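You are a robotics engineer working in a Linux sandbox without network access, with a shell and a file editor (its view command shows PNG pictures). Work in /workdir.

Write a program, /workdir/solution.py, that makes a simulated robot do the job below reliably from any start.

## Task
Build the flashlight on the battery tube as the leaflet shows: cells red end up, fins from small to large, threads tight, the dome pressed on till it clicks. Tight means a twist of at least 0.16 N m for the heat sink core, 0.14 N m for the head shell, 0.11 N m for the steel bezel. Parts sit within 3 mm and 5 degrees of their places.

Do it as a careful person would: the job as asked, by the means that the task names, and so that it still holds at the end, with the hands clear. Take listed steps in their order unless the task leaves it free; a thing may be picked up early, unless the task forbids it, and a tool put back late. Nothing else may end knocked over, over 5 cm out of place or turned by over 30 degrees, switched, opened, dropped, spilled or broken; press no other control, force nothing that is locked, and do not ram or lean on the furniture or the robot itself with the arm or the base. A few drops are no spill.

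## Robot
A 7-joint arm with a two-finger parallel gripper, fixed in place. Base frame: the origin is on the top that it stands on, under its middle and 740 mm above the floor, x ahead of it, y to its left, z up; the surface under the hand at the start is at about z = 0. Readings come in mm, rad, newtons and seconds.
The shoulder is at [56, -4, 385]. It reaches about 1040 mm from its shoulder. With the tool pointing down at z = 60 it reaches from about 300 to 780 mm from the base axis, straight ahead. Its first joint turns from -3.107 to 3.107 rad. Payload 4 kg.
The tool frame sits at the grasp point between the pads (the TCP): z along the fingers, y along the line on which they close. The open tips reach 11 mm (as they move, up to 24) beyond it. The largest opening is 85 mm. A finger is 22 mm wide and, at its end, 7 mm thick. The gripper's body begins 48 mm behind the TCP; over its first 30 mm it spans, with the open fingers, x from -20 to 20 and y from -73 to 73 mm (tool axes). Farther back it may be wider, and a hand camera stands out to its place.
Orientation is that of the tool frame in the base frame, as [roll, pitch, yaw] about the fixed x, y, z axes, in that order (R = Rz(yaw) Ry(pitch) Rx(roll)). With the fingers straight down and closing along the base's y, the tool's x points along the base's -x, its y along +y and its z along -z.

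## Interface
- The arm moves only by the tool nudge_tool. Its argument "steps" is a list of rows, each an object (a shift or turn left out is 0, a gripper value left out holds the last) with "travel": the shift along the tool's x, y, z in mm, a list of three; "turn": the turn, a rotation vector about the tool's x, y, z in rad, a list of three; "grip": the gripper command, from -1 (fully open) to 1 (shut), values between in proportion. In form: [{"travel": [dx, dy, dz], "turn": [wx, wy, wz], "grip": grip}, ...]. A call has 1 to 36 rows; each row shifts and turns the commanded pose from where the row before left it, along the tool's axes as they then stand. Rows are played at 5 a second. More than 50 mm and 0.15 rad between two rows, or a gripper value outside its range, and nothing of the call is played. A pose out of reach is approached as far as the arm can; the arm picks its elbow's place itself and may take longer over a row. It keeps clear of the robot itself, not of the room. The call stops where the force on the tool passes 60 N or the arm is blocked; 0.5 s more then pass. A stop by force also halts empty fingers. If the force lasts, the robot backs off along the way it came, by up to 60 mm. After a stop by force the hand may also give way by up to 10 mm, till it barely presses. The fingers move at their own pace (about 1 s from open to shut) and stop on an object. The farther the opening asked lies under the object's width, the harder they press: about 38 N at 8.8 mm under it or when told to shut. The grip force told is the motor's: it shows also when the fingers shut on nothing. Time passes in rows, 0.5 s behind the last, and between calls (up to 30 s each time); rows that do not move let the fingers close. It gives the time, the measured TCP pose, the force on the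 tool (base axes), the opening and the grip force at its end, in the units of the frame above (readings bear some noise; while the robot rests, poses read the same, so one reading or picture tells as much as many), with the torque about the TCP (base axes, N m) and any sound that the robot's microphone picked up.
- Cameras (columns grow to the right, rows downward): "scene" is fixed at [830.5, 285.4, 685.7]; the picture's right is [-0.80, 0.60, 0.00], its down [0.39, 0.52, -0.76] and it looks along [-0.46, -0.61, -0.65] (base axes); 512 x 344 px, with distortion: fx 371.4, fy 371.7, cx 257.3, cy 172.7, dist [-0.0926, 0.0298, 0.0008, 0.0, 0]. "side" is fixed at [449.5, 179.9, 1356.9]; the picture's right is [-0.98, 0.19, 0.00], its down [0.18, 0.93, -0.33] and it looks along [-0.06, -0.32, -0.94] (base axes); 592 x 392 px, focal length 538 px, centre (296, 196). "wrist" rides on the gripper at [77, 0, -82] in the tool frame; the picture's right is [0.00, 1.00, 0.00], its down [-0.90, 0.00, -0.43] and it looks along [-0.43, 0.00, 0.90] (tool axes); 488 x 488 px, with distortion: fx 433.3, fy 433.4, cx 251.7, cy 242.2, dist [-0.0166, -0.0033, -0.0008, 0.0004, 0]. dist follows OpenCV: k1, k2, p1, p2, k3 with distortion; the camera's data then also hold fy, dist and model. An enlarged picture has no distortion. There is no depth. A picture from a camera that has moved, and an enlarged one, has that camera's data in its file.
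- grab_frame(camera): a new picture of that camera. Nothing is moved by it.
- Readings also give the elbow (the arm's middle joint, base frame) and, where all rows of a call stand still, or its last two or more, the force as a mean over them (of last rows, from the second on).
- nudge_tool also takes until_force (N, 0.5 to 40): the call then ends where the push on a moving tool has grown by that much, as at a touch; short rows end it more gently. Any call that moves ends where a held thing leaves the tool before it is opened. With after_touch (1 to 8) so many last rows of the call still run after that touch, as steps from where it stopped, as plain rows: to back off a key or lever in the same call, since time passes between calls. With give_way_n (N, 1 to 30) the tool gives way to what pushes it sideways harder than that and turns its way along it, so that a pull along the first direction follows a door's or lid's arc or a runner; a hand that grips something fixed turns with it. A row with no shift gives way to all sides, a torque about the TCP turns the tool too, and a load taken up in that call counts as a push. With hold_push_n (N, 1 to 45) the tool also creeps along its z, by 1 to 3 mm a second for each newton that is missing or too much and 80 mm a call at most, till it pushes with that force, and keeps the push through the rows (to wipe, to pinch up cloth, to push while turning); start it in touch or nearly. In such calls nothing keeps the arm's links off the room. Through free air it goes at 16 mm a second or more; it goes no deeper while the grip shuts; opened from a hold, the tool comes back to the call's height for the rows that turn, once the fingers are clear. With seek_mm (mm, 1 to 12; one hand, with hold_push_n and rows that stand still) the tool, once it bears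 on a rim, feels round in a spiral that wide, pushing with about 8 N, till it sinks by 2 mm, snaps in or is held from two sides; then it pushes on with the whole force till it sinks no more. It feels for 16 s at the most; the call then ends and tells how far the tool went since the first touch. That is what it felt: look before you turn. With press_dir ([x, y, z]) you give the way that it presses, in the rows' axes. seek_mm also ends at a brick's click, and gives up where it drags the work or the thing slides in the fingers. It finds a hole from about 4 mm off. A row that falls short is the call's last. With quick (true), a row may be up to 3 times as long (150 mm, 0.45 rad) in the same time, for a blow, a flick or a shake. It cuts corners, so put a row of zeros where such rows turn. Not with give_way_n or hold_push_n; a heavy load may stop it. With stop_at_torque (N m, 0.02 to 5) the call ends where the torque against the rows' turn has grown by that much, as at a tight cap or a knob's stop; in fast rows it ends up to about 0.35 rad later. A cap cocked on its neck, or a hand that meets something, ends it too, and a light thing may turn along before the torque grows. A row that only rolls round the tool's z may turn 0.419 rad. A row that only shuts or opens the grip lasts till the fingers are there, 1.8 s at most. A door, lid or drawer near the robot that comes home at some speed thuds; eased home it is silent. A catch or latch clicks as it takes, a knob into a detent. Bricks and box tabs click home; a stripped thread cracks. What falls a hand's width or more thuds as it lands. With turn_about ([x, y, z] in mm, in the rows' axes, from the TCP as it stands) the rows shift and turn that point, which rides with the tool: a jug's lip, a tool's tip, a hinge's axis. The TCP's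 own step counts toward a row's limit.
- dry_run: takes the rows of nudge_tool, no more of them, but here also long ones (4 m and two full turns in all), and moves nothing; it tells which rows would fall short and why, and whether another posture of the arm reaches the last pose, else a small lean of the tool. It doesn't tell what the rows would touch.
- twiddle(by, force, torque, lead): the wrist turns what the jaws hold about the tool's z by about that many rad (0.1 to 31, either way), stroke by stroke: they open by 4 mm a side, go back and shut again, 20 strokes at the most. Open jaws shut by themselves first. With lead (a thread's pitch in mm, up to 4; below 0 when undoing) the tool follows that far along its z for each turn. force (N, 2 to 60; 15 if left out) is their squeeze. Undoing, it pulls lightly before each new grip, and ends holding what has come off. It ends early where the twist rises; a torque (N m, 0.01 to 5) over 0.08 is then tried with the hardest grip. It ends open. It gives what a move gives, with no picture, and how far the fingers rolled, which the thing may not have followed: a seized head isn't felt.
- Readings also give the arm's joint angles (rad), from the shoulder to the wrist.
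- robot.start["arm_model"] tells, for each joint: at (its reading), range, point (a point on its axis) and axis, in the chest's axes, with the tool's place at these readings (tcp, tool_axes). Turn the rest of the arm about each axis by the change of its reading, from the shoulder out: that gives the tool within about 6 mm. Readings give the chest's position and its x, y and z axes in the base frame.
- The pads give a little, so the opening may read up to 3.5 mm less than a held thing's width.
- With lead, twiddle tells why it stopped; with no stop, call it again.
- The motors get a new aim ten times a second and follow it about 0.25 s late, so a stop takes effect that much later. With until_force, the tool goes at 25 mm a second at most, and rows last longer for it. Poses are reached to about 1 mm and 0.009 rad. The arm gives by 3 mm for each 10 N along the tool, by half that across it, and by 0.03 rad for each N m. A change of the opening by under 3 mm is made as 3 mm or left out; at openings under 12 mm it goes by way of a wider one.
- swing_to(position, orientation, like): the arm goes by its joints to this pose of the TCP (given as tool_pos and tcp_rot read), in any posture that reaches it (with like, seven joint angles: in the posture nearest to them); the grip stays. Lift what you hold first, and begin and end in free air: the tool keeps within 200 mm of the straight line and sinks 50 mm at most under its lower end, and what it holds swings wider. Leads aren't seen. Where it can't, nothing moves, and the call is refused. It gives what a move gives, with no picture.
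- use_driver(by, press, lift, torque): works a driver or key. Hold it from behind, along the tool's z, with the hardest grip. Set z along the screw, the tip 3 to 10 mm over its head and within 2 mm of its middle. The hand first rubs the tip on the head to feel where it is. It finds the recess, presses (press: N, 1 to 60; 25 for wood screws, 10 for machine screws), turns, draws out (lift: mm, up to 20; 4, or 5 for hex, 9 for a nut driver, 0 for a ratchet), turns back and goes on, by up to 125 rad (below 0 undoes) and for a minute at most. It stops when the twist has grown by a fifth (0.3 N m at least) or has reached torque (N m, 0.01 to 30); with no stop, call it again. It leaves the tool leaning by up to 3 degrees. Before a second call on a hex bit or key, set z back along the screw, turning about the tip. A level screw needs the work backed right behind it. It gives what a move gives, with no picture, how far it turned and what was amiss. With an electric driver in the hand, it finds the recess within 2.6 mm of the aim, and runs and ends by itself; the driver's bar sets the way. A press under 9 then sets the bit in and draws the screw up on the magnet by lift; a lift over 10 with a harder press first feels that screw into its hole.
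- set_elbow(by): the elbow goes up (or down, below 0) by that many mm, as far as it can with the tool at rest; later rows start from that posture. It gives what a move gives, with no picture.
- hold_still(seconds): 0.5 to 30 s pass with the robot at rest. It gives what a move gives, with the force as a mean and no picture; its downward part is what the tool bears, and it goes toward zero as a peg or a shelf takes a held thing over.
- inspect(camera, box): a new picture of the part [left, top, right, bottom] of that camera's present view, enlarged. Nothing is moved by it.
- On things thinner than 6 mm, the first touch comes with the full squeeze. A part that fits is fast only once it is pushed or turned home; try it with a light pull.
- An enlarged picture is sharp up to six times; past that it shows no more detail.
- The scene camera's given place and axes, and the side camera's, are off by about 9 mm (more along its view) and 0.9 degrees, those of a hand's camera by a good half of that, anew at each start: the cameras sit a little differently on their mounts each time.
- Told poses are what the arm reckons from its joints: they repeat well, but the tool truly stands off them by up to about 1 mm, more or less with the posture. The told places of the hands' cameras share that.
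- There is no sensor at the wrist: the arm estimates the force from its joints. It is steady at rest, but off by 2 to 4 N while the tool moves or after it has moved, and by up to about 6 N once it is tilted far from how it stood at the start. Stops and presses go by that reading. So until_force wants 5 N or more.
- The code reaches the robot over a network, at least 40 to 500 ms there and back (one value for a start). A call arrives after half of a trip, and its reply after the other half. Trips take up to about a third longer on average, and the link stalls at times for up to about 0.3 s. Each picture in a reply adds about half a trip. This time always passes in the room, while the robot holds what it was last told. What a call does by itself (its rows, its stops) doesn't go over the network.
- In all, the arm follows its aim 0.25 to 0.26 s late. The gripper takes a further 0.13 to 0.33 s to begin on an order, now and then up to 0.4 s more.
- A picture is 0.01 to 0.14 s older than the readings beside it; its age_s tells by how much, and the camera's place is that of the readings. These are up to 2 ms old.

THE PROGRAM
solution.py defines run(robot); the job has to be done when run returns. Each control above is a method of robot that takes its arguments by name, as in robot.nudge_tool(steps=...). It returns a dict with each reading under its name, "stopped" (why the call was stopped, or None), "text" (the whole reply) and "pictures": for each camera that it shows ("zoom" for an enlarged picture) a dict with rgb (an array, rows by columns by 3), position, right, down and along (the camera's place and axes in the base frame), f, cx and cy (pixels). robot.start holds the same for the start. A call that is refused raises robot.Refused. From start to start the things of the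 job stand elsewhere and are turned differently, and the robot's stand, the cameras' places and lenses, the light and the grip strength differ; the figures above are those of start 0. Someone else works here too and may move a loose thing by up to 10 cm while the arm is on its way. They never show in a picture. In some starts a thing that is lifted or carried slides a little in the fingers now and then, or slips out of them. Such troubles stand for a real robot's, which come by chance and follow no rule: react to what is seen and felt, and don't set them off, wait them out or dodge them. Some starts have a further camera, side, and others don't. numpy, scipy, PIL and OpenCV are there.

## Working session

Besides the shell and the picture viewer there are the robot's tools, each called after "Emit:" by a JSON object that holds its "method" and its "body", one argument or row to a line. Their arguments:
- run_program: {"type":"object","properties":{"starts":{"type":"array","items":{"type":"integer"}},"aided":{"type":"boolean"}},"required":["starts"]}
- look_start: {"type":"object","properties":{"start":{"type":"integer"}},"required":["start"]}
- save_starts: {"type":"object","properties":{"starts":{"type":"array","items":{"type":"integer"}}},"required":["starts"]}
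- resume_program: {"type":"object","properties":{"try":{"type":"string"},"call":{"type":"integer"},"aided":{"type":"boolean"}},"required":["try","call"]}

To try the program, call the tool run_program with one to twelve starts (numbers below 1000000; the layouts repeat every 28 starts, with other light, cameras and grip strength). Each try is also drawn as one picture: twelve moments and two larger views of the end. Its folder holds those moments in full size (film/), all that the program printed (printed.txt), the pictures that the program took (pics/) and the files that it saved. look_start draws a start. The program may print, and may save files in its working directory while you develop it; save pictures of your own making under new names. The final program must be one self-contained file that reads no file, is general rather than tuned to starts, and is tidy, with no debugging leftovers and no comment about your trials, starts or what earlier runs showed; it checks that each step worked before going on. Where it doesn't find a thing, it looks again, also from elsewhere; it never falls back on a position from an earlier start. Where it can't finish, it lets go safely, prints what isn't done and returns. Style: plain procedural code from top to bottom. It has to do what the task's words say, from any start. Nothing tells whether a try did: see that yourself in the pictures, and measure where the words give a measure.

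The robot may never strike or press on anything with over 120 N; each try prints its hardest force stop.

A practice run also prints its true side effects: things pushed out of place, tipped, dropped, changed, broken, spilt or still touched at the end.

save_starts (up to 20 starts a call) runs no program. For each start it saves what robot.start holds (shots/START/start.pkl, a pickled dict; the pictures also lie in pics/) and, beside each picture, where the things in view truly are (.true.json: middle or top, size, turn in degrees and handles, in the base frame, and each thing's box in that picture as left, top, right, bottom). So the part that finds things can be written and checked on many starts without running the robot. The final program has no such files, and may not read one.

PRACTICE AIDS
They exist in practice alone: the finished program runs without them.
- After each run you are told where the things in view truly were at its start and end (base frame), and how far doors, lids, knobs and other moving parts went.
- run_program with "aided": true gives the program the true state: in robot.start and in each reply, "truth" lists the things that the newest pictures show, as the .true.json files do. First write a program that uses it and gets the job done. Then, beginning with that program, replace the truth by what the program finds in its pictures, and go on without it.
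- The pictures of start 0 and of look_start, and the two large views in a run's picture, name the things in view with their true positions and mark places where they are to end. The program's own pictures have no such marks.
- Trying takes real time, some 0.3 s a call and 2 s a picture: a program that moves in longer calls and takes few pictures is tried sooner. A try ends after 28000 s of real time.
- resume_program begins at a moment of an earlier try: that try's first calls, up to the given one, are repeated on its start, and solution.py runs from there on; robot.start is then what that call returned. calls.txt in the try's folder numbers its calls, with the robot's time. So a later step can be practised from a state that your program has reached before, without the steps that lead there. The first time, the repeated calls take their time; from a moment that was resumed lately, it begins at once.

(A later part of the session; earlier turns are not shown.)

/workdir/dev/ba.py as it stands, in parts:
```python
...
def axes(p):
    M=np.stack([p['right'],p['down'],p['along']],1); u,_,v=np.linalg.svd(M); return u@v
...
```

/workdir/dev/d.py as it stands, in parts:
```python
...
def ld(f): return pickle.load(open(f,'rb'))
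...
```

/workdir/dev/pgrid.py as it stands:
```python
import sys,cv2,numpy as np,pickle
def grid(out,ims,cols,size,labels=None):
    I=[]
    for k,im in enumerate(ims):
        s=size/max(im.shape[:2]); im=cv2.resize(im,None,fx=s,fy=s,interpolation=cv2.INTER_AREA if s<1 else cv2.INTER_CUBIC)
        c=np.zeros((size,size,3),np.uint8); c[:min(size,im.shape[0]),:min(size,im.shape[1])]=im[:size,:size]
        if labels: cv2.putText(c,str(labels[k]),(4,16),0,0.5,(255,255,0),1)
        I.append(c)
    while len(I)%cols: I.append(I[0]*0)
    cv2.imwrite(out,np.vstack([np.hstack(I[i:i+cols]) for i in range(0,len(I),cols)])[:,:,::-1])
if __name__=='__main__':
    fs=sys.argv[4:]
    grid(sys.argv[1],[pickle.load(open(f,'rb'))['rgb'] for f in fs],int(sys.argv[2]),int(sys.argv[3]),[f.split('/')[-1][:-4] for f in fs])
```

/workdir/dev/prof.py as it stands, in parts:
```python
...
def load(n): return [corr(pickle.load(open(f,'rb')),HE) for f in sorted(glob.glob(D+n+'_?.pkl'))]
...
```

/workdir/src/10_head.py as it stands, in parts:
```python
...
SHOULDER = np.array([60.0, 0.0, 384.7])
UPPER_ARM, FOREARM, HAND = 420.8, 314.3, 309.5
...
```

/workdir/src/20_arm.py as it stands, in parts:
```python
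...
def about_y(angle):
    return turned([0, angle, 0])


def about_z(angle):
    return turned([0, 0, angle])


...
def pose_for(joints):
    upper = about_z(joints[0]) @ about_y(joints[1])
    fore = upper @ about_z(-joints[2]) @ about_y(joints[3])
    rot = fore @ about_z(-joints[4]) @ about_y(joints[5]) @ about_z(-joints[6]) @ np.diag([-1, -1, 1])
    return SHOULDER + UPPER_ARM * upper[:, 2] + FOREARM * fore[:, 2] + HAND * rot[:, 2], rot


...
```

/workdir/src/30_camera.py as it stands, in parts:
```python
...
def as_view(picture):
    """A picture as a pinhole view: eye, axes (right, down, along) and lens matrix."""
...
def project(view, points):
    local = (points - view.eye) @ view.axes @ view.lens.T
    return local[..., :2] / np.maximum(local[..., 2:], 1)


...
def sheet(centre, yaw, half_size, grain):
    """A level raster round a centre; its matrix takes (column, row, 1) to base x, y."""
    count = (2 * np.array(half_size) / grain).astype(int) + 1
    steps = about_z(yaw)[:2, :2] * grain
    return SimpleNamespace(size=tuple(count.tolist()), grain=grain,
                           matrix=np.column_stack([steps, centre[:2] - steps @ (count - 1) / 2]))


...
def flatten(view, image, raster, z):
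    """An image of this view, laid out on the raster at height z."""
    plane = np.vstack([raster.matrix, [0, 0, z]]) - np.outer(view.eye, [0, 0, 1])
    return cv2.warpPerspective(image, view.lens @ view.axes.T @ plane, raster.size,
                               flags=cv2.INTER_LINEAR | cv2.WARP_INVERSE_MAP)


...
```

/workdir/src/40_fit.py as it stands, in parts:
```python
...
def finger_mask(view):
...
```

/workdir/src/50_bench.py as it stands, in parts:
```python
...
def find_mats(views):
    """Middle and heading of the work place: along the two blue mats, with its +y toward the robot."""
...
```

```bash
cd /workdir && cat src/50_bench.py src/52_find.py; cat dev/build.sh dev/ed.py dev/fits.py dev/xs.py dev/py
```

```text
# ---------------------------------------------------------------- the bench and the tube

def find_mats(views):
    """Middle and heading of the work place: along the two blue mats, with its +y toward the robot."""
    raster = sheet(np.zeros(2), 0, (1100, 1100), 5)
    blue = np.zeros(raster.size[::-1], np.uint8)
    for view in views:
        r, g, b = np.moveaxis(view.rgb.astype(float) + 1, -1, 0)
        blue |= flatten(view, ((b > 1.3 * r) & (g > 1.2 * r) & (b > 60) & (b < 1.5 * g)).astype(np.uint8), raster, MAT_TOP)
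    blue = cv2.morphologyEx(blue, cv2.MORPH_CLOSE, np.ones((5, 5)))
    boxes = [cv2.minAreaRect(rim) for rim in cv2.findContours(blue, cv2.RETR_EXTERNAL, cv2.CHAIN_APPROX_SIMPLE)[0]]
    boxes = [box for box in boxes if 100 < min(box[1]) * raster.grain < 330]
    middles = [off_sheet(raster, box[0]) for box in sorted(boxes, key=lambda box: -min(box[1]))]
    for a, b in ((a, b) for i, a in enumerate(middles) for b in middles[:i]):
        if 300 < np.linalg.norm(a - b) < 560:
            along = b - a if a[0] * b[1] > a[1] * b[0] else a - b
            return np.append((a + b) / 2, 0), np.arctan2(along[1], along[0])
    return None


def find_work_place(job):
    """Find the mats with the fixed cameras, or else with a sweep of the wrist camera."""
    views = [as_view(job.robot.start["pictures"]["scene"])]
    place = find_mats(views)
    if place is None:
        heading = np.arctan2(job.pos[1], job.pos[0])
        spots = [about_z(heading + swing_by) @ [reach, 0, 0] for swing_by in (-0.8, -0.4, 0, 0.4, 0.8) for reach in (400, 650)]
        place = find_mats(list(filter(None, (look_from_above(job, spot, 560) for spot in spots))))
    if place is None:
        raise RuntimeError("the work place was not found")
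    job.middle, job.heading = place
    job.ground = sheet(job.middle, job.heading, (720, 420), 2)
    forward = np.linspace(-420, 420, job.ground.size[1])[:, None]
    job.skyline = np.clip((-80 - forward) * LEAFLET_SLOPE, 100, 300) * np.ones(job.ground.size[0])


def bench_point(job, along, forward, z=0.0):
    return job.middle + about_z(job.heading) @ [along, forward, z]


def find_screws(view, centre, yaws, reach):
    """The base plate near centre: its middle, its yaw and the pixels of the screws that show."""
    raster = sheet(centre, 0, (reach + 70, reach + 70), 0.4)
    grey = flatten(view, view.rgb.astype(np.float32).mean(-1), raster, SCREWS[0, 2])
    radii = np.hypot(*np.mgrid[-14:15, -14:15]) * raster.grain
    head = np.interp(radii, [0, 1.6, 2.2, 3.7, 4.2, 4.8], [0.1, 0.1, 1, 1, 0.55, 0.7]).astype(np.float32)
    match = np.pad(cv2.matchTemplate(grey, head, cv2.TM_CCOEFF_NORMED), 14)
    loose = np.maximum(cv2.dilate(match, np.ones((9, 9))), 0.3)
    span, best = int(reach / raster.grain), (0, None, None)
    for yaw in yaws:
        cells = on_sheet(raster, centre + SCREWS @ about_z(yaw).T).round().astype(int)
        total = sum(loose[y - span:y + span + 1, x - span:x + span + 1] for x, y in cells)
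        _, score, _, place = cv2.minMaxLoc(cv2.GaussianBlur(total, (0, 0), 1.5))
        best = max(best, (score, yaw, cells + place - span), key=lambda entry: entry[0])
    _, yaw, cells = best
    pixels = {}
    for index, (x, y) in enumerate(cells):
        _, score, _, place = cv2.minMaxLoc(match[y - 6:y + 7, x - 6:x + 7])
        x, y = x - 6 + place[0], y - 6 + place[1]
        if score > 0.6:
            fine = [(c - a) / (2 * (2 * b - a - c) + 1e-6) for a, b, c in (match[y, x - 1:x + 2], match[y - 1:y + 2, x])]
            pixels[index] = project(view, np.append(off_sheet(raster, np.add((x, y), np.clip(fine, -1, 1))), SCREWS[0, 2]))
    return np.append(off_sheet(raster, cells.mean(0)), 0), yaw, pixels


def find_plate(job):
    for along, forward in ((0, 58), (0, 20), (-70, 70), (70, 70), (0, 130), (0, -40)):
        spot = bench_point(job, along, forward)
        view = look_from_above(job, spot, 430, 290)
        if view:
            centre, yaw, pixels = find_screws(view, spot, job.heading + np.arange(-1.57, 1.57, 0.03), 80)
            if len(pixels) == 4 or len(pixels) == 3 and forward != 58:
                return centre, yaw, view, pixels
    raise RuntimeError("the battery tube was not found")


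def calibrate(job):
    """Find the tube and the error of the camera's mount together, from the plate's screws.

    The hand rolls at two heights over the tube and looks once from either side. The arm stands a little
    off its readings in each posture, so each has an offset of its own, counted from the lowest one.
    """
    centre, yaw, view, pixels = find_plate(job)
    sightings, offsets = [(4, view, pixels)], np.zeros(12)
    outward = about_z(np.arctan2(centre[1], centre[0] - SHOULDER[0]) + np.pi)
    stations = ([(1, (0, 0, 280), spin) for spin in (2.2, 0.75, -0.75, -2.2)]
                + [(0, (0, 0, 128), spin) for spin in (-2.2, -0.75, 0.75, 2.2)]
                + [(2, (0, 120, 260), 1.2), (3, (0, -120, 260), 0.6)])

    def misses(x):
        screws = SCREWS @ about_z(x[8]).T + [x[6], x[7], 0]
        errors = [x[:6] / [30, 30, 30, 0.1, 0.1, 0.1], x[9:] * 0.6]
        for posture, view, pixels in sightings:
            view.eye, view.axes = remount(view.told, x)
            view.eye = view.eye + np.r_[0, 0, 0, x[9:]].reshape(-1, 3)[posture] - shared
            errors += [project(view, screws[index]) - pixel for index, pixel in pixels.items()]
        return np.concatenate(errors)

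    for twist in (0, 0.4, -0.4):
        for posture, place, spin in stations:
            if travel(job, centre + outward @ place, outward @ about_z(spin + twist) @ DOWNWARD):
                view = look(job, centre + 10 * UP, 165)
                pixels = find_screws(view, centre, yaw + np.arange(-0.045, 0.05, 0.015), 16)[2]
                if len(pixels) >= 2:
                    sightings.append((posture, view, pixels))
        shared = eye_offset(job)
        fit = least_squares(misses, np.r_[job.mount_error, centre[:2], yaw, offsets], x_scale="jac", loss="soft_l1")
        fit = least_squares(misses, fit.x, x_scale="jac", loss="cauchy", f_scale=0.6)
        job.mount_error, centre, yaw, offsets = fit.x[:6], np.append(fit.x[6:8], 0), fit.x[8], fit.x[9:]
        trace("calibrate", fit.x, len(sightings), len(fit.fun), np.median(np.abs(fit.fun[18:])), np.abs(fit.fun[18:]).max())
        if len(sightings) >= 8 and np.median(np.abs(fit.fun[18:])) < 0.8:
            job.tube, job.plate_yaw = centre, yaw
            return
    raise RuntimeError("the camera could not be calibrated on the base plate")


def find_pockets(job):
    """The middles of the three cell pockets, from the gold pads at the bottom of the tube."""
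    floor = job.tube + POCKET_FLOOR * UP
    for distance in (300, 360, 420):
        view = look_from_above(job, floor, distance, 70)
        if view:
            pads = np.concatenate([ring(r, 0, 120) for r in (9, 11.5, 14)])
            column, row = np.clip(project(view, floor + pads).round().astype(int), 0, len(view.rgb) - 1).T
            wave = np.mean(paint_map(view, "yellow", (row, column)) * np.exp(3j * np.arctan2(pads[:, 1], pads[:, 0])))
            trace("pockets", abs(wave), np.angle(wave) / 3, job.plate_yaw)
            if abs(wave) > 0.1:
                return [floor + about_z((np.angle(wave) + 2 * np.pi * k) / 3) @ [POCKET_RADIUS, 0, 0] for k in range(3)]
    raise RuntimeError("the cell pockets were not seen")


def colour_cast(views):
    """How the camera tints the wood of the bench."""
    red, green, blue = np.log(np.concatenate([view.rgb[:300:4, ::4].reshape(-1, 3) for view in views]) + 6.0).T
    chroma = np.stack([red - green, blue - green], 1)[green > 4.6]
    return np.median(chroma[chroma[:, 0] - chroma[:, 1] > 0.17], 0) - np.mean(PAINTS["wood"], 0)[:2]


def survey(job):
    """Overlapping pictures of the whole work place from above."""
    spots = [(along, 170) for along in range(-360, 361, 180)] + [(along, -70) for along in range(360, -361, -180)]
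    views = list(filter(None, (look_from_above(job, bench_point(job, *spot), 470) for spot in spots)))
    job.balance[:] = colour_cast(views)
    return views


# ---------------------------------------------------------------- finding the parts

def overhead(view, size=520):
    """The picture as if the camera had looked straight down, at 0.8 pixels to the mm on the bench."""
    if "overhead" not in view.maps:
        axes, focal = np.diag([1.0, -1.0, -1.0]), 0.8 * view.eye[2]
        middle = 0.8 * (ray_to_level(view, np.array(view.rgb.shape[:2]) * [0.5, 0.45], 0) - view.eye) @ axes
        lens = np.array([[focal, 0, size / 2 - middle[0]], [0, focal, size / 2 - middle[1]], [0, 0, 1]])
        warp = view.lens @ view.axes.T @ axes @ np.linalg.inv(lens)
        flags = cv2.INTER_LINEAR | cv2.WARP_INVERSE_MAP
        view.maps["overhead"] = SimpleNamespace(
            rgb=cv2.warpPerspective(view.rgb, warp, (size, size), flags=flags, borderMode=cv2.BORDER_REFLECT),
            valid=cv2.warpPerspective(1 - finger_mask(view), warp, (size, size), flags=flags),
            eye=view.eye, axes=axes, lens=lens, balance=view.balance, maps={})
    return view.maps["overhead"]


def lowest_point(shape, pose):
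    return pose[0][2] + (np.maximum(shape.corners[:, 1], 0) * pose[1][2] - shape.corners[:, 0] * np.hypot(*pose[1][:2])).min()


def middle_of(shape, pose):
    return pose[0] + pose[1] * shape.height / 2


def resting(shape, axis, level):
    """The pose of a part that has this axis, its middle over the origin and its lowest point at this level."""
    origin = -axis * shape.height / 2
    return origin + UP * (level - lowest_point(shape, (origin, axis))), axis


def settled(item, pose, views, finest):
    """A nearly upright pose made to stand exactly on the bench, a mat or the part's stand, if the pictures agree."""
    best = fit_pose(item.shape, pose, views, [1, 1, 0, 0, 0, 0], finest=finest)
    bar = 0.85 * best.edges
    for level in {0, MAT_TOP, STANDS.get(item.name, 0)}:
        if pose[1][2] > 0.98 and -5 < pose[0][2] - level < 3.5:
            fit = fit_pose(item.shape, (middle_of(item.shape, pose) * [1, 1, 0] + level * UP, UP), views, [2, 2, 0, 0, 0, 0], finest=finest)
            if fit.edges > bar:
                best, bar = fit, fit.edges
    return best.pose


def likely_places(shape, poses, view, count):
    """The best matches in one picture for a part that rests as in one of these poses: (merit, pose)."""
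    flat, half = overhead(view), 46
    step, band = (1, 5) if abs(poses[0][1][2]) > 0.7 else (2, 30)
    field = edge_map(flat, 1.1 * step)
    layers = {paint: cv2.GaussianBlur(paint_map(flat, paint), (0, 0), step) for paint in set(shape.paints)}
    layers = {name: (image * flat.valid)[::step, ::step] for name, image in dict(layers, x=field[..., 0], y=field[..., 1]).items()}
    probe = SimpleNamespace(rgb=np.zeros((2 * half + 1,) * 2), eye=view.eye * UP, axes=flat.axes, lens=flat.lens.copy(), tool=None)
    probe.lens[:2, 2] = half

    def matched(layer, places, weights):
        kernel = np.zeros((2 * half // step + 1,) * 2, np.float32)
        np.add.at(kernel, tuple((project(probe, places) / step).round().astype(int).T[::-1]), weights)
        return cv2.filter2D(layers[layer], -1, kernel, borderType=cv2.BORDER_CONSTANT)

    for pose in poses:
        points, tangents = contour(probe, shape, pose, ())
        faces = pose[0] + shape.faces @ frame_of(pose[1]).T
        level = np.percentile(points[:, 2], 60, method="nearest")
        near = np.abs(points[:, 2] - level) < band
        seen = in_sight(probe, faces, [(shape, pose)]) & (np.abs(faces[:, 2] - level) < 2 * band)
        normal = 2 * np.arctan2(tangents[near, 0], tangents[near, 1])
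        merit = (matched("x", points[near], np.cos(normal)) + matched("y", points[near], np.sin(normal))) / near.sum()
        paints = sorted(set(shape.paints[seen]))
        for paint in paints:
            chosen = seen & (shape.paints == paint)
            merit += matched(paint, faces[chosen], 0.6 / chosen.sum() / len(paints))
        rows, columns = np.nonzero((merit == cv2.dilate(merit, np.ones((15 // step,) * 2))) & (merit > 0.25))
        for i in np.argsort(-merit[rows, columns])[:count]:
            spot = ray_to_level(flat, (columns[i] * step, rows[i] * step), level)
            yield merit[rows[i], columns[i]], (pose[0] + spot * [1, 1, 0], pose[1])


def views_of(views, point, count=4):
    """The pictures that show a point best."""
    showing = [view for view in views if in_sight(view, point + ring(10, 0, 4), ()).all()]
    return sorted(showing, key=lambda view: np.linalg.norm(view.eye - point))[:count]


def bare_around(view, shape, pose):
    """How much of a narrow band round the part shows the bare bench or a mat."""
    outline = cv2.convexHull(project(view, hull_points(shape, pose)).astype(np.float32))[:, 0]
    spokes = outline - outline.mean(0)
    band = outline + spokes / np.linalg.norm(spokes, axis=1, keepdims=True) * 4 * pixels_per_mm(view, pose[0])
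    window = tuple(np.clip(band, 0, len(view.rgb) - 1).round().astype(int).T[::-1])
    return np.maximum(paint_map(view, "wood", window), paint_map(view, "mat", window)).mean()


def candidates(job, name, shape, axes, views, count, region):
    """Fitted guesses for one kind of part, with their merits, away from the things that are known."""
    poses = [resting(shape, axis, STANDS.get(name, 3)) for axis in axes]
    guesses = [guess for view in views for guess in likely_places(shape, poses, view, 2 * count)]
    tried, found = [], []
    for _, pose in sorted(guesses, key=lambda guess: -guess[0]):
        middle = middle_of(shape, pose)
        if (not region(middle) or height_over(job, job.bulk, middle) < 0 or crowded(shape, pose, job.loose + job.built[:1])
                or any(np.linalg.norm(middle - other) < 12 and axis @ pose[1] > 0.7 for other, axis in tried)
                or sum(kind == name and np.linalg.norm(middle - other) < 20 for kind, other in job.mistaken) > 1):
            continue
        showing = views_of(views, middle)
        if not showing:
            continue
        tried.append((middle, pose[1]))
        rise, lean = (5, 0.15) if len(showing) > 1 else (1.5, 0.03)
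        fit = fit_pose(shape, pose, showing, [3, 3, rise, lean, lean, 0.15], finest=0.9)
        in_holder = name == "cell" and pose[1][2] > 0.7
        bare = 0.6 if in_holder else np.mean([bare_around(view, shape, fit.pose) for view in showing])
        astray = min(abs(lowest_point(shape, fit.pose) - level) for level in (2, STANDS.get(name, 2)))
        merit = fit.edges * min(0.15 + fit.paint, 0.8) * min(0.2 + bare, 0.9) * np.interp(astray, [7, 25], [1, 0.4])
        found.append(SimpleNamespace(name=name, shape=shape, pose=fit.pose, views=showing, misses=[], merit=merit, scores=(fit.edges, fit.paint, bare)))
        if len(tried) >= count:
            break
    return found


def take_stock(job, views, names, region=lambda point: True, fallen=False):
    """Find these parts in the pictures and add them to the job's list; the most telling kinds come first."""
    for group in SEARCH_ORDER:
        found = []
        for name in (name for name in group if name in names):
            may_lie = name in ("cell", "core") or fallen and SHAPES[name].height > 20
            lying = [about_z(heading) @ unit([1, 0, -0.17 * (name == "core")]) for heading in np.arange(16) * np.pi / 8]
            shapes = [SHAPES[name]] * (name != "lens" or fallen) + [SHAPES["lens on stand"]] * (name == "lens")
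            for shape in shapes:
                for axes in [[UP], lying] if may_lie else [[UP]]:
                    found += candidates(job, name, shape, axes, views, names.count(name) + 4 + len(axes) // 4, region)
        names = list(names)
        for item in sorted(found, key=lambda item: -item.merit):
            if item.name in names and item.merit > 0.11 and not crowded(item.shape, item.pose, job.loose):
                names.remove(item.name)
                item.pose = settled(item, item.pose, item.views, 0.9)
                job.loose.append(item)
                raise_to(job, job.clutter, hull_points(item.shape, item.pose), 8, erase=True)
    forget_maps(views)
    return names


def crowded(shape, pose, others):
    """Whether a part in this pose would run into one of the others."""
    spine = pose[0] + np.outer([0.2, 0.5, 0.8], pose[1] * shape.height)
    for other in others:
        line = other.pose[0] + np.outer([0.2, 0.5, 0.8], other.pose[1] * other.shape.height)
        if np.linalg.norm((spine[:, None] - line)[..., :2], axis=-1).min() < 0.55 * (shape.radius + other.shape.radius):
            return True
    return False
#!/bin/bash
# build.sh [experiment.py [RUN:K ...]]
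cd /workdir && cat src/[0-9]*.py > solution.py
if [ -n "$1" ]; then
  exp=$1; shift
  for s in "$@"; do echo "STATES['$s'] = '$(base64 -w0 runs/${s%:*}/state_$(printf %02d ${s#*:}).bin)'" >> solution.py; done
  [ "$exp" != "-" ] && cat $exp >> solution.py
fi
PYTHONDONTWRITEBYTECODE=1 python3 -c "import solution" && wc -l solution.py
def ed(name,*pairs):
    import glob
    p=glob.glob(f'/workdir/src/{name}*.py')[0]; s=open(p).read()
    for a,b in zip(pairs[::2],pairs[1::2]):
        assert s.count(a)==1,(name,s.count(a),a[:70]); s=s.replace(a,b)
    open(p,'w').write(s)
def fn(name,func,text):
    import glob,re
    p=glob.glob(f'/workdir/src/{name}*.py')[0]; s=open(p).read()
    a=s.index(f'def {func}('); m=re.search(r'\n\n\n(def |# |[A-Z])',s[a:]); b=a+m.start() if m else len(s.rstrip('\n'))
    s=s[:a]+text.strip('\n')+s[b:] if text.strip() else s[:a-3]+s[b:]
    open(p,'w').write(s)
"""fits.py RUN [call numbers or names...]: overlays of saved fits -> dev/a.png"""
from d import *
def tiles(run,sel,size=300,raw=False):
    out=[]
    for f in sorted(glob.glob(f'/workdir/runs/{run}/fit_*.pkl')):
        n=int(f[-8:-4]); name,v,prior,fit,sol=ld(f)
        if sel and not any((s.isdigit() and int(s)==n) or s==name or ('-' in s and int(s.split('-')[0])<=n<=int(s.split('-')[1])) for s in sel): continue
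        sh=SHAPES[name]; im=overlay(v,sh,fit.pose,[(SHAPES[a],p) for a,p in sol],size=size)
        if raw: out.append(overlay(v,sh,fit.pose,size=size,col=None))
        cv2.putText(im,f'{run[-3:]} {n} {name[:8]} {fit.edges:.2f} {fit.paint:.2f}',(3,14),0,0.48,(255,255,0),1,cv2.LINE_AA); out.append(im)
    return out
def sheet_out(T,cols=5):
    T=T+[np.zeros_like(T[0])]*(-len(T)%cols if len(T)>cols else 0)
    cv2.imwrite('/workdir/dev/a.png',np.vstack([np.hstack(T[i:i+cols]) for i in range(0,len(T),cols)])[...,::-1])
if __name__=='__main__':
    a=sys.argv[1:]; raw='-r' in a; a=[x for x in a if x!='-r']; size=300
    if a[0].startswith('-s'): size=int(a.pop(0)[2:])
    T=[]
    for part in ' '.join(a).split(' + '):
        p=[x.replace('_',' ') if i else x for i,x in enumerate(part.split())]; T+=tiles(p[0],p[1:],size,raw)
    sheet_out(T,1500//size)
import sys,glob,cv2,numpy as np
size=int(sys.argv[1]); fs=[f for p in sys.argv[2:] for f in sorted(glob.glob('/workdir/runs/'+p))]
T=[]
for f in fs:
    im=cv2.resize(cv2.imread(f),(size,size),interpolation=cv2.INTER_AREA); cv2.putText(im,f.split('/')[-1][:-4],(3,14),0,0.5,(0,255,255),1,cv2.LINE_AA); T.append(im)
cols=1500//size; T+=[np.zeros_like(T[0])]*(-len(T)%cols if len(T)>cols else 0)
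cv2.imwrite('/workdir/dev/a.png',np.vstack([np.hstack(T[i:i+cols]) for i in range(0,len(T),cols)]))
#!/bin/bash
cd /workdir; OMP_NUM_THREADS=1 OPENBLAS_NUM_THREADS=1 PYTHONDONTWRITEBYTECODE=1 PYTHONPATH=$PYTHONPATH:/workdir/dev exec python3 "$@"
```

View /workdir/runs/026_start4/film.png

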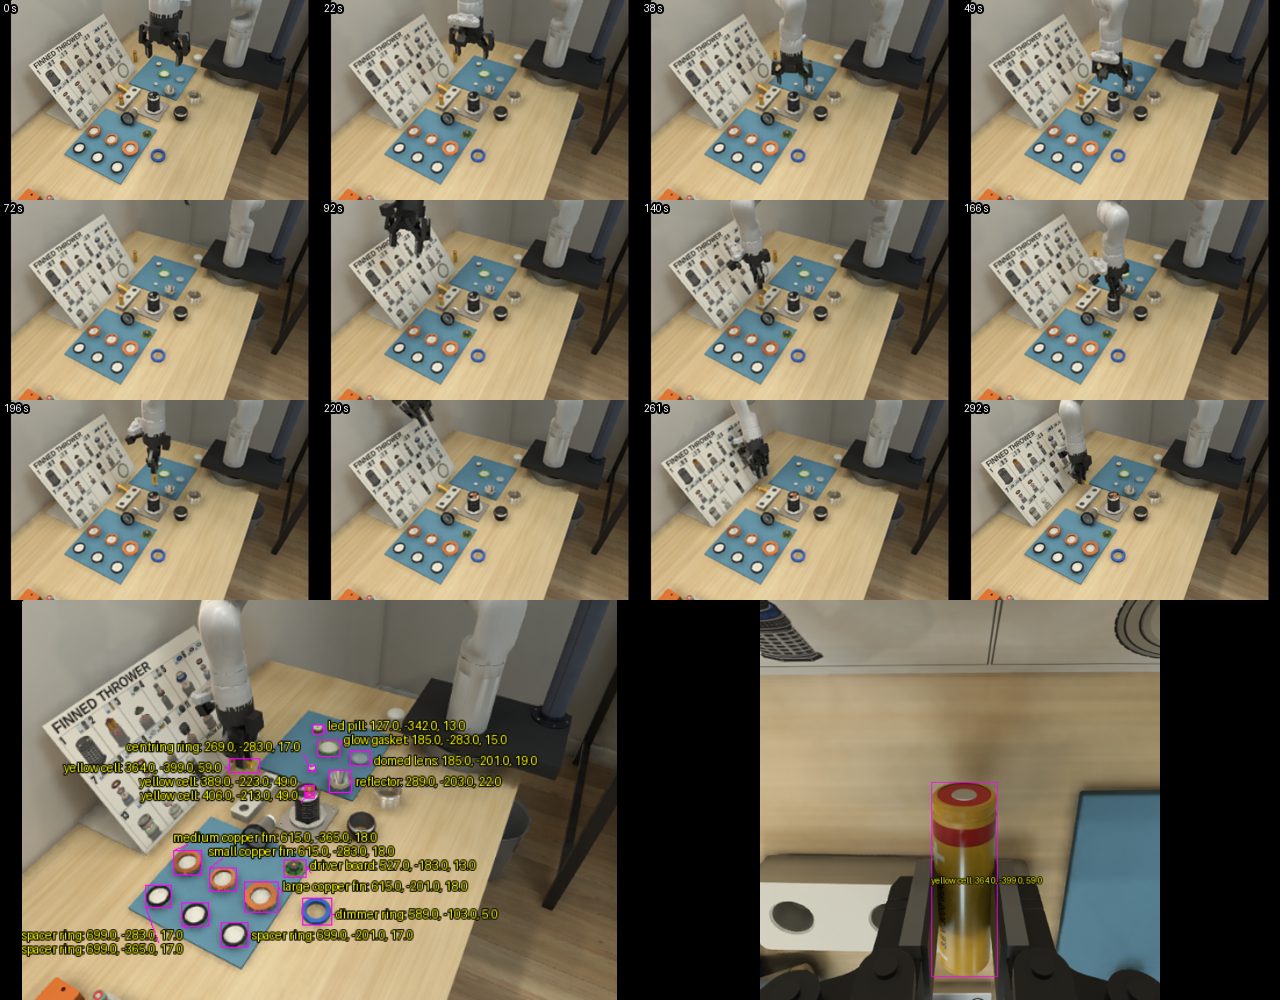

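```bash
cd /workdir && ls runs/026_start4/film | head -30; ls shots | head -40; ls dev exp; grep -l "forearm\|blocked" runs/*/trace.txt
```

```text
00_0s.png
01_22s.png
02_38s.png
03_49s.png
04_72s.png
05_92s.png
06_140s.png
07_166s.png
08_196s.png
09_220s.png
10_261s.png
11_292s.png
0
1
10
11
12
13
14
15
16
17
18
19
2
20
21
22
23
24
25
26
27
3
4
5
6
7
8
9
dev:
a.png
b.png
ba.py
ba2.py
ba3.py
build.sh
c.png
centres.pkl
d.py
ed.py
fits.py
grid.py
lib0.py
lib1.py
m0.png
m12.png
m18.png
m24.png
m6.png
mont.py
mosaic.py
ortho.py
pgrid.py
prof.py
prof2.py
py
refine.py
stock.py
stock2.py
xs.py

exp:
gasket.py
runs/026_start4/trace.txt
```

```bash
cd /workdir && cat dev/d.py && cat > /tmp/w.py <<'E'
from d import *
import pickle,zlib
s=pickle.loads(zlib.decompress(open('/workdir/runs/026_start4/state_02.bin','rb').read()))[2]
mid,head=s['middle'],s['heading']
print(mid,head,s['tube'])
def pts(j):
    upper = about_z(j[0]) @ about_y(j[1]); fore = upper @ about_z(-j[2]) @ about_y(j[3])
    e=SHOULDER+UPPER_ARM*upper[:,2]; w=e+FOREARM*fore[:,2]
    return [about_z(-head)@(p-mid) for p in (e,w,pose_for(j)[0])]
for j in ([-1.05,0.98,0.1,0.69,-0.32,1.96,-0.49],[-1.13,0.98,-0.02,0.56,-0.29,2.04,-0.46],[-1.09,1.02,0.03,0.64,-0.26,1.94,-0.51]):
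    print(np.round(pts(np.array(j))))
T=[]
for n in range(28):
    st=pickle.load(open(f'/workdir/shots/{n}/start.pkl','rb')); v=as_view(st['pictures']['scene']); m,h=find_mats([v])
    im=v.rgb.copy()
    for fw,c in ((-200,(255,0,0)),(-300,(0,255,0)),(-400,(0,0,255))):
        p=project(v,np.array([m+about_z(h)@[a,fw,0] for a in (-700,700)])).astype(int)
        P=np.array([m+about_z(h)@[a,fw,0] for a in np.linspace(-700,700,30)]); ok=(P-v.eye)@v.axes[:,2]>100
        cv2.polylines(im,[project(v,P[ok]).astype(np.int32)],False,c,1)
    cv2.putText(im,str(n),(3,20),0,0.7,(255,255,0),2)
    T.append(cv2.resize(im,(375,252),interpolation=cv2.INTER_AREA))
    print(n,np.round(about_z(-h)@(SHOULDER-m)),round(h,2),end=' | ')
cv2.imwrite('/workdir/dev/a.png',np.vstack([np.hstack(T[i:i+4]) for i in range(0,28,4)])[...,::-1])
E
dev/py /tmp/w.py
```

```text
import sys,glob,pickle,time,json; sys.path.insert(0,'/workdir/dev'); sys.path.insert(0,'/workdir')
from solution import *
import solution as S
from pgrid import grid
HE=np.array([2.81,1.33,-11.7,*np.radians([-0.055,-0.019,-0.073])])
def old(n,d='runs/011_start12/',he=HE):
    out=[]
    for f in sorted(glob.glob('/workdir/'+d+n+'_?.pkl')):
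        v=as_view(pickle.load(open(f,'rb'))); rot=v.told[1]@CAMERA_AXES.T; v.tool=(v.told[0]-rot@[77,0,-82.],rot); v.opening=85
        v.eye,v.axes=remount(v.told,he); v.balance=np.zeros(2); out.append(v)
    return out
def overlay(v,shape,pose,solids=(),size=400,span=None,col=(255,0,255)):
    c=project(v,pose[0]+pose[1]*shape.height/2); half=(span or 2.5*np.hypot(shape.radius,shape.height/2))/2*pixels_per_mm(v,pose[0])
    k=size/(2*half); M=np.array([[k,0,size/2-k*c[0]],[0,k,size/2-k*c[1]]])
    im=cv2.warpAffine(v.rgb,M,(size,size),flags=cv2.INTER_CUBIC)
    p,_=contour(v,shape,pose,solids)
    for u in (project(v,p)@M[:,:2].T+M[:,2] if col else []): cv2.circle(im,(int(u[0]*16),int(u[1]*16)),14,col,-1,cv2.LINE_AA,4)
    return im
def tilt(a): return np.degrees(angle_between(a,UP))
def ld(f): return pickle.load(open(f,'rb'))
NAMES={'yellow cell':'cell','driver board':'board','dimmer ring':'dimmer','spacer ring':'spacer','small copper fin':'small fin','medium copper fin':'medium fin','large copper fin':'large fin','led pill':'pill','centring ring':'centring ring','reflector':'reflector','glow gasket':'gasket','domed lens':'lens','heat sink core':'core'}
def truth(s):
    out={}
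    for f in glob.glob(f'/workdir/shots/{s%28}/pics/*.true.json'):
        T=json.load(open(f)); T=T if isinstance(T,list) else T.get('things',T)
        for t in T:
            if t.get('name') in NAMES: out[(NAMES[t['name']],tuple(t.get('middle') or t.get('centre') or t.get('center') or t.get('pos')))]=t
    return out
def surveys():
    return {int(f.split('start')[1].split('/')[0]):f for f in sorted(glob.glob('/workdir/runs/*/survey.pkl')) if f>'/workdir/runs/012'}
def lsurvey(f):
    job,V,pads=ld(f)
    for v in V: v.maps={}
    job.balance[:]=colour_cast(V); job.ground=sheet(job.middle,job.heading,(720,420),2)
    return job,V,pads
def state(run,k):
    import zlib
    t,c,st=pickle.loads(zlib.decompress(open(f'/workdir/runs/{run}/state_{k:02d}.bin','rb').read())); job=SimpleNamespace(**st)
    for i in job.loose+job.built: i.shape=SHAPES[i.shape]
    return job
[ 418.75 -282.5     0.  ] -1.784654328518436e-07 [ 400.6  -223.06    0.  ]
[[-185.  -21.  619.]
 [ -47. -301.  589.]
 [ -50. -143.  323.]]
[[-210.  -34.  619.]
 [ -73. -316.  629.]
 [ -55. -161.  361.]]
[[-193.  -35.  605.]
 [ -53. -316.  577.]
 [ -54. -164.  307.]]
0 [-290.  323.  385.] -0.02 | 1 [-360.  257.  385.] -0.02 | 2 [-383.  243.  385.] -0.12 | 3 [-340.  254.  385.] 0.18 | 4 [-359.  282.  385.] -0.0 | 5 [-370.  265.  385.] -0.02 | 6 [-272.  338.  385.] -0.0 | 7 [-285.  280.  385.] 0.0 | 8 [-362.  232.  385.] 0.0 | 9 [-350.  222.  385.] -0.02 | 10 [540. 319. 385.] 3.1 | 11 [-378.  233.  385.] -0.01 | 12 [490. 361. 385.] 3.13 | 13 [-357.  213.  385.] -0.01 | 14 [-331.  250.  385.] -0.03 | 15 [-331.  239.  385.] -0.14 | 16 [-309.  298.  385.] -0.11 | 17 [532. 283. 385.] 2.38 | 18 [-239.  295.  385.] -0.14 | 19 [-310.  280.  385.] 1.58 | 20 [-184.  340.  385.] 0.01 | 21 [-288.  359.  385.] 0.02 | 22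 [-282.  319.  385.] 0.02 | 23 [-375.  229.  385.] 0.79 | 24 [-310.  260.  385.] -0.09 | 25 [-321.  231.  385.] 0.01 | 26 [-378.  281.  385.] -0.03 | 27 [-345.  330.  385.] 0.0 | 
```

View /workdir/dev/a.png

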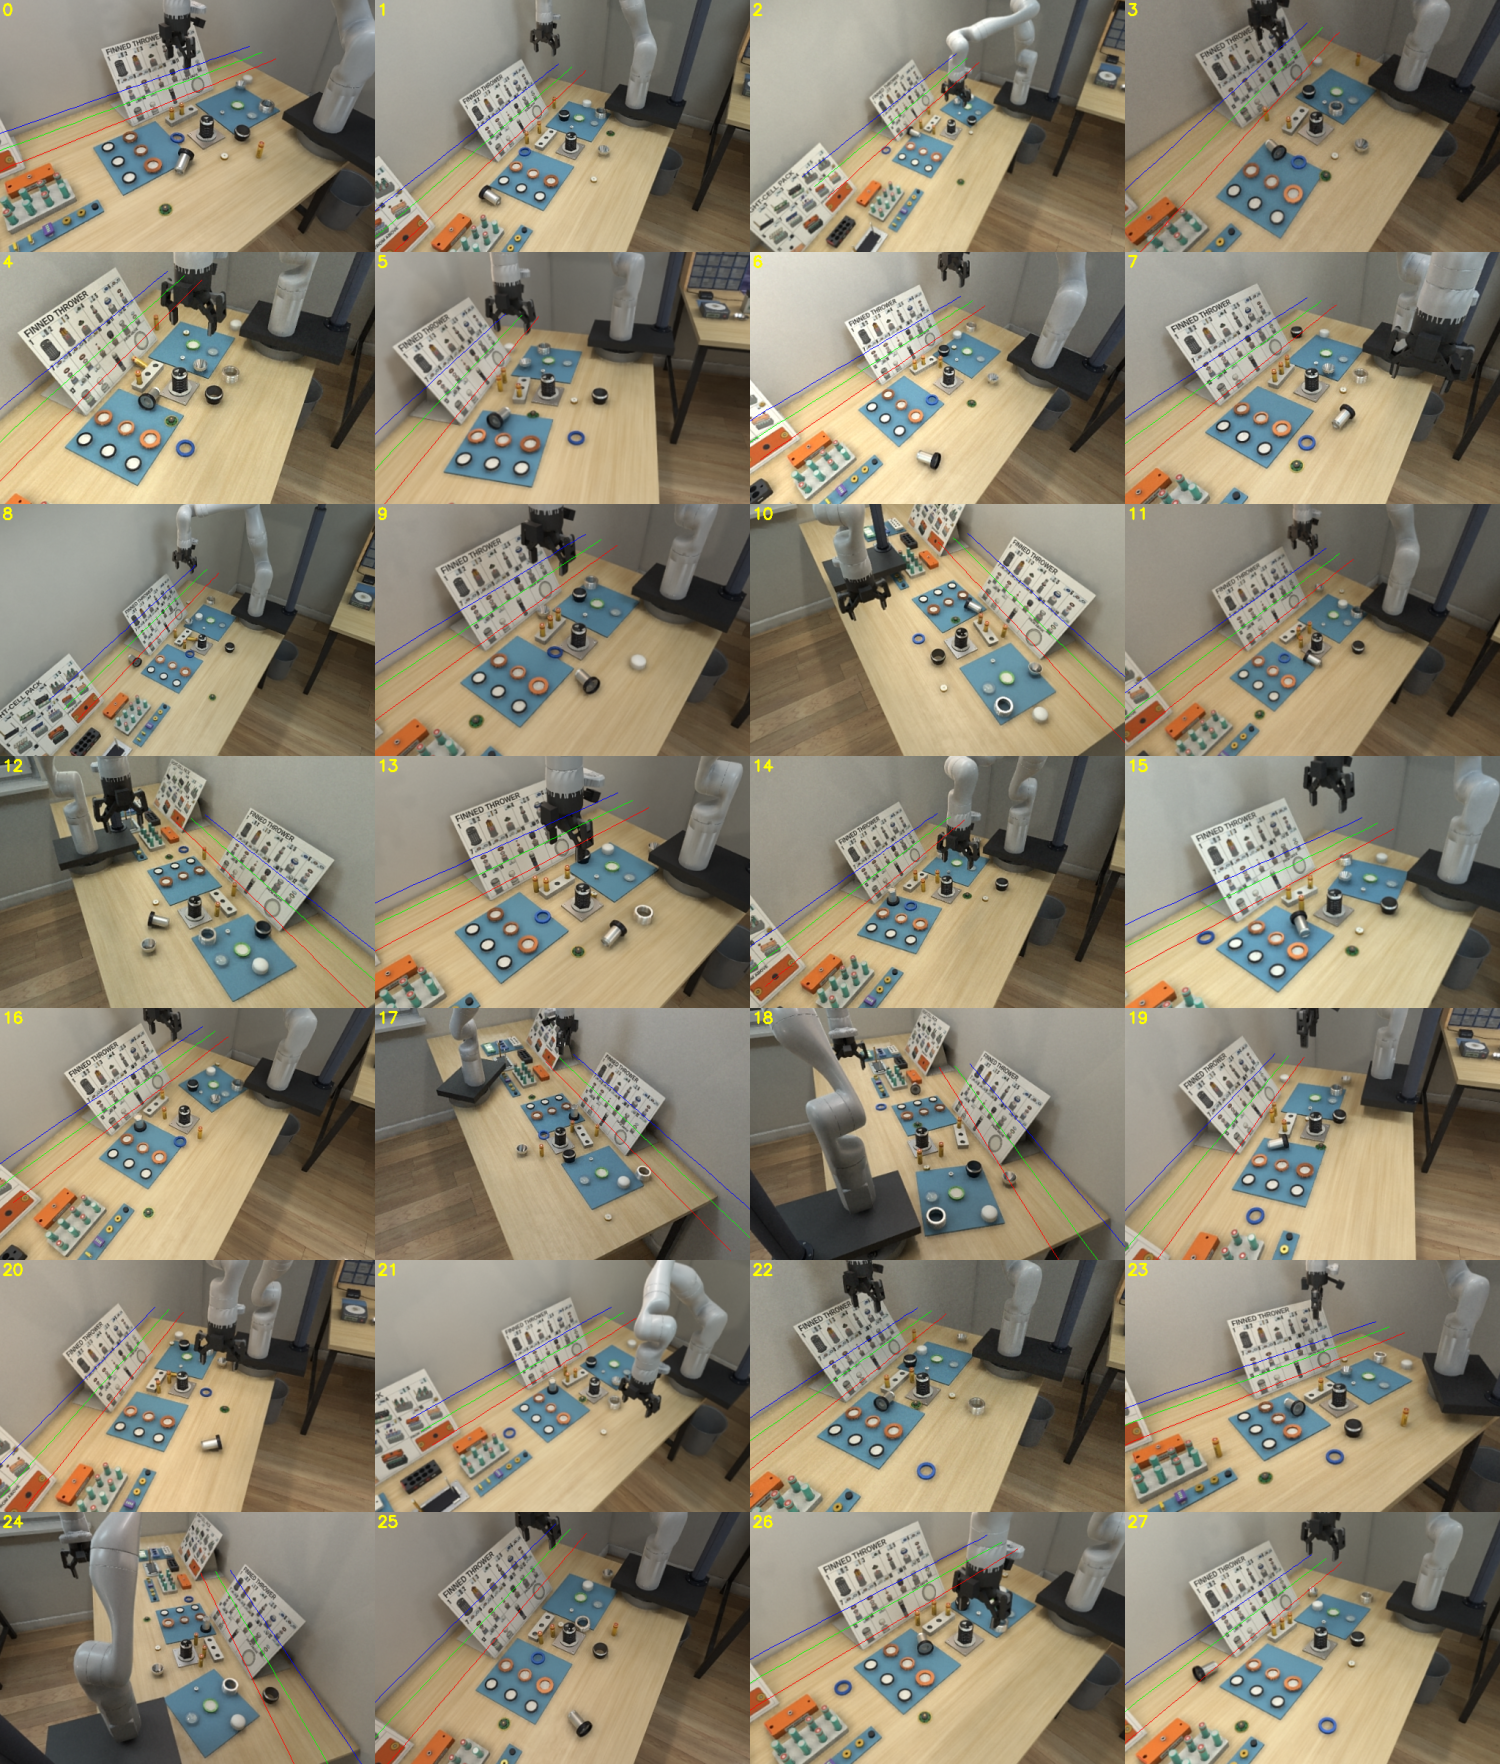

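```bash
cd /workdir && ls runs/*/survey*.pkl; cat dev/stock2.py; cat > /tmp/w2.py <<'E'
from d import *
T=[]
fs={}
for f in sorted(glob.glob('/workdir/runs/*/survey_*.pkl')): fs[f.split('start')[1].split('/')[0]]=f
for k,f in fs.items():
    job,V=ld(f)
    for v in V: v.maps={}
    big=sheet(job.middle,job.heading,(720,500),2)
    acc=np.zeros(big.size[::-1]+(3,),np.float32); w=np.zeros(big.size[::-1],np.float32)
    for v in V:
        m=np.float32(1-finger_mask(v)); acc+=flatten(v,np.float32(v.rgb)*m[...,None],big,0); w+=flatten(v,m,big,0)
    im=np.uint8(acc/np.maximum(w,1e-3)[...,None])
    for fw in (-200,-300,-400): cv2.line(im,(0,250+fw//2),(720,250+fw//2),(255,0,0),1)
    cv2.putText(im,k,(3,30),0,1,(255,255,0),2)
    T.append(cv2.resize(im,(500,347),interpolation=cv2.INTER_AREA))
T+=[np.zeros_like(T[0])]*(-len(T)%3)
cv2.imwrite('/workdir/dev/a.png',np.vstack([np.hstack(T[i:i+3]) for i in range(0,len(T),3)])[...,::-1])
E
dev/py /tmp/w2.py
```

```text
runs/010_start0/survey.pkl
runs/010_start12/survey.pkl
runs/012_start4/survey.pkl
runs/013_start10/survey.pkl
runs/014_start14/survey.pkl
runs/014_start17/survey.pkl
runs/014_start19/survey.pkl
runs/014_start20/survey.pkl
runs/014_start23/survey.pkl
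runs/014_start8/survey.pkl
runs/015_start0/survey_53.pkl
runs/015_start14/survey_54.pkl
runs/015_start3/survey_55.pkl
runs/016_start14/survey_54.pkl
runs/017_start14/survey_54.pkl
runs/017_start3/survey_55.pkl
runs/018_start14/survey_392.pkl
runs/018_start14/survey_429.pkl
runs/018_start14/survey_466.pkl
runs/018_start14/survey_54.pkl
runs/018_start20/survey_53.pkl
runs/018_start3/survey_55.pkl
runs/018_start4/survey_54.pkl
runs/025_start0/survey_53.pkl
runs/026_start14/survey_66.pkl
runs/026_start20/survey_66.pkl
runs/026_start3/survey_68.pkl
runs/026_start4/survey_64.pkl
"""stock2.py RUNS...: take stock on the first saved survey of each run and compare with the truth"""
from d import *
import resource
from stock import show
def first_survey(run):
    fs=sorted(glob.glob(f'/workdir/runs/{run}/survey_*.pkl'),key=lambda f:int(f.split('_')[-1][:-4]))
    if fs:
        job,V=ld(fs[0])
    else: job,V,_=lsurvey(f'/workdir/runs/{run}/survey.pkl')
    job.loose=[]; job.mistaken=[]; job.held=None; job.built=[SimpleNamespace(shape=SHAPES['tube'],pose=(job.tube,UP))]
    return job,V
if __name__=='__main__':
  for run in sys.argv[1:]:
    s=int(run.split('start')[1]); job,V=first_survey(run); t0=time.process_time()
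    map_bench(job,V); left=take_stock(job,V,ORDER); T=truth(s); bad=[]
    for (n,c) in T:
        e=min([np.linalg.norm(middle_of(i.shape,i.pose)-c) for i in job.loose if i.name==n]+[999])
        if e>(6 if n=='core' else 3): bad.append((n,round(e)))
    print(run,'left',left,'off',bad,f'{time.process_time()-t0:.0f}s',resource.getrusage(0).ru_maxrss//1000,'MB',[(i.name[:6],round(float(i.merit),2)) for i in job.loose if i.merit<0.22],flush=True)
    show(job,V,f'/tmp/s{s}.png')
```

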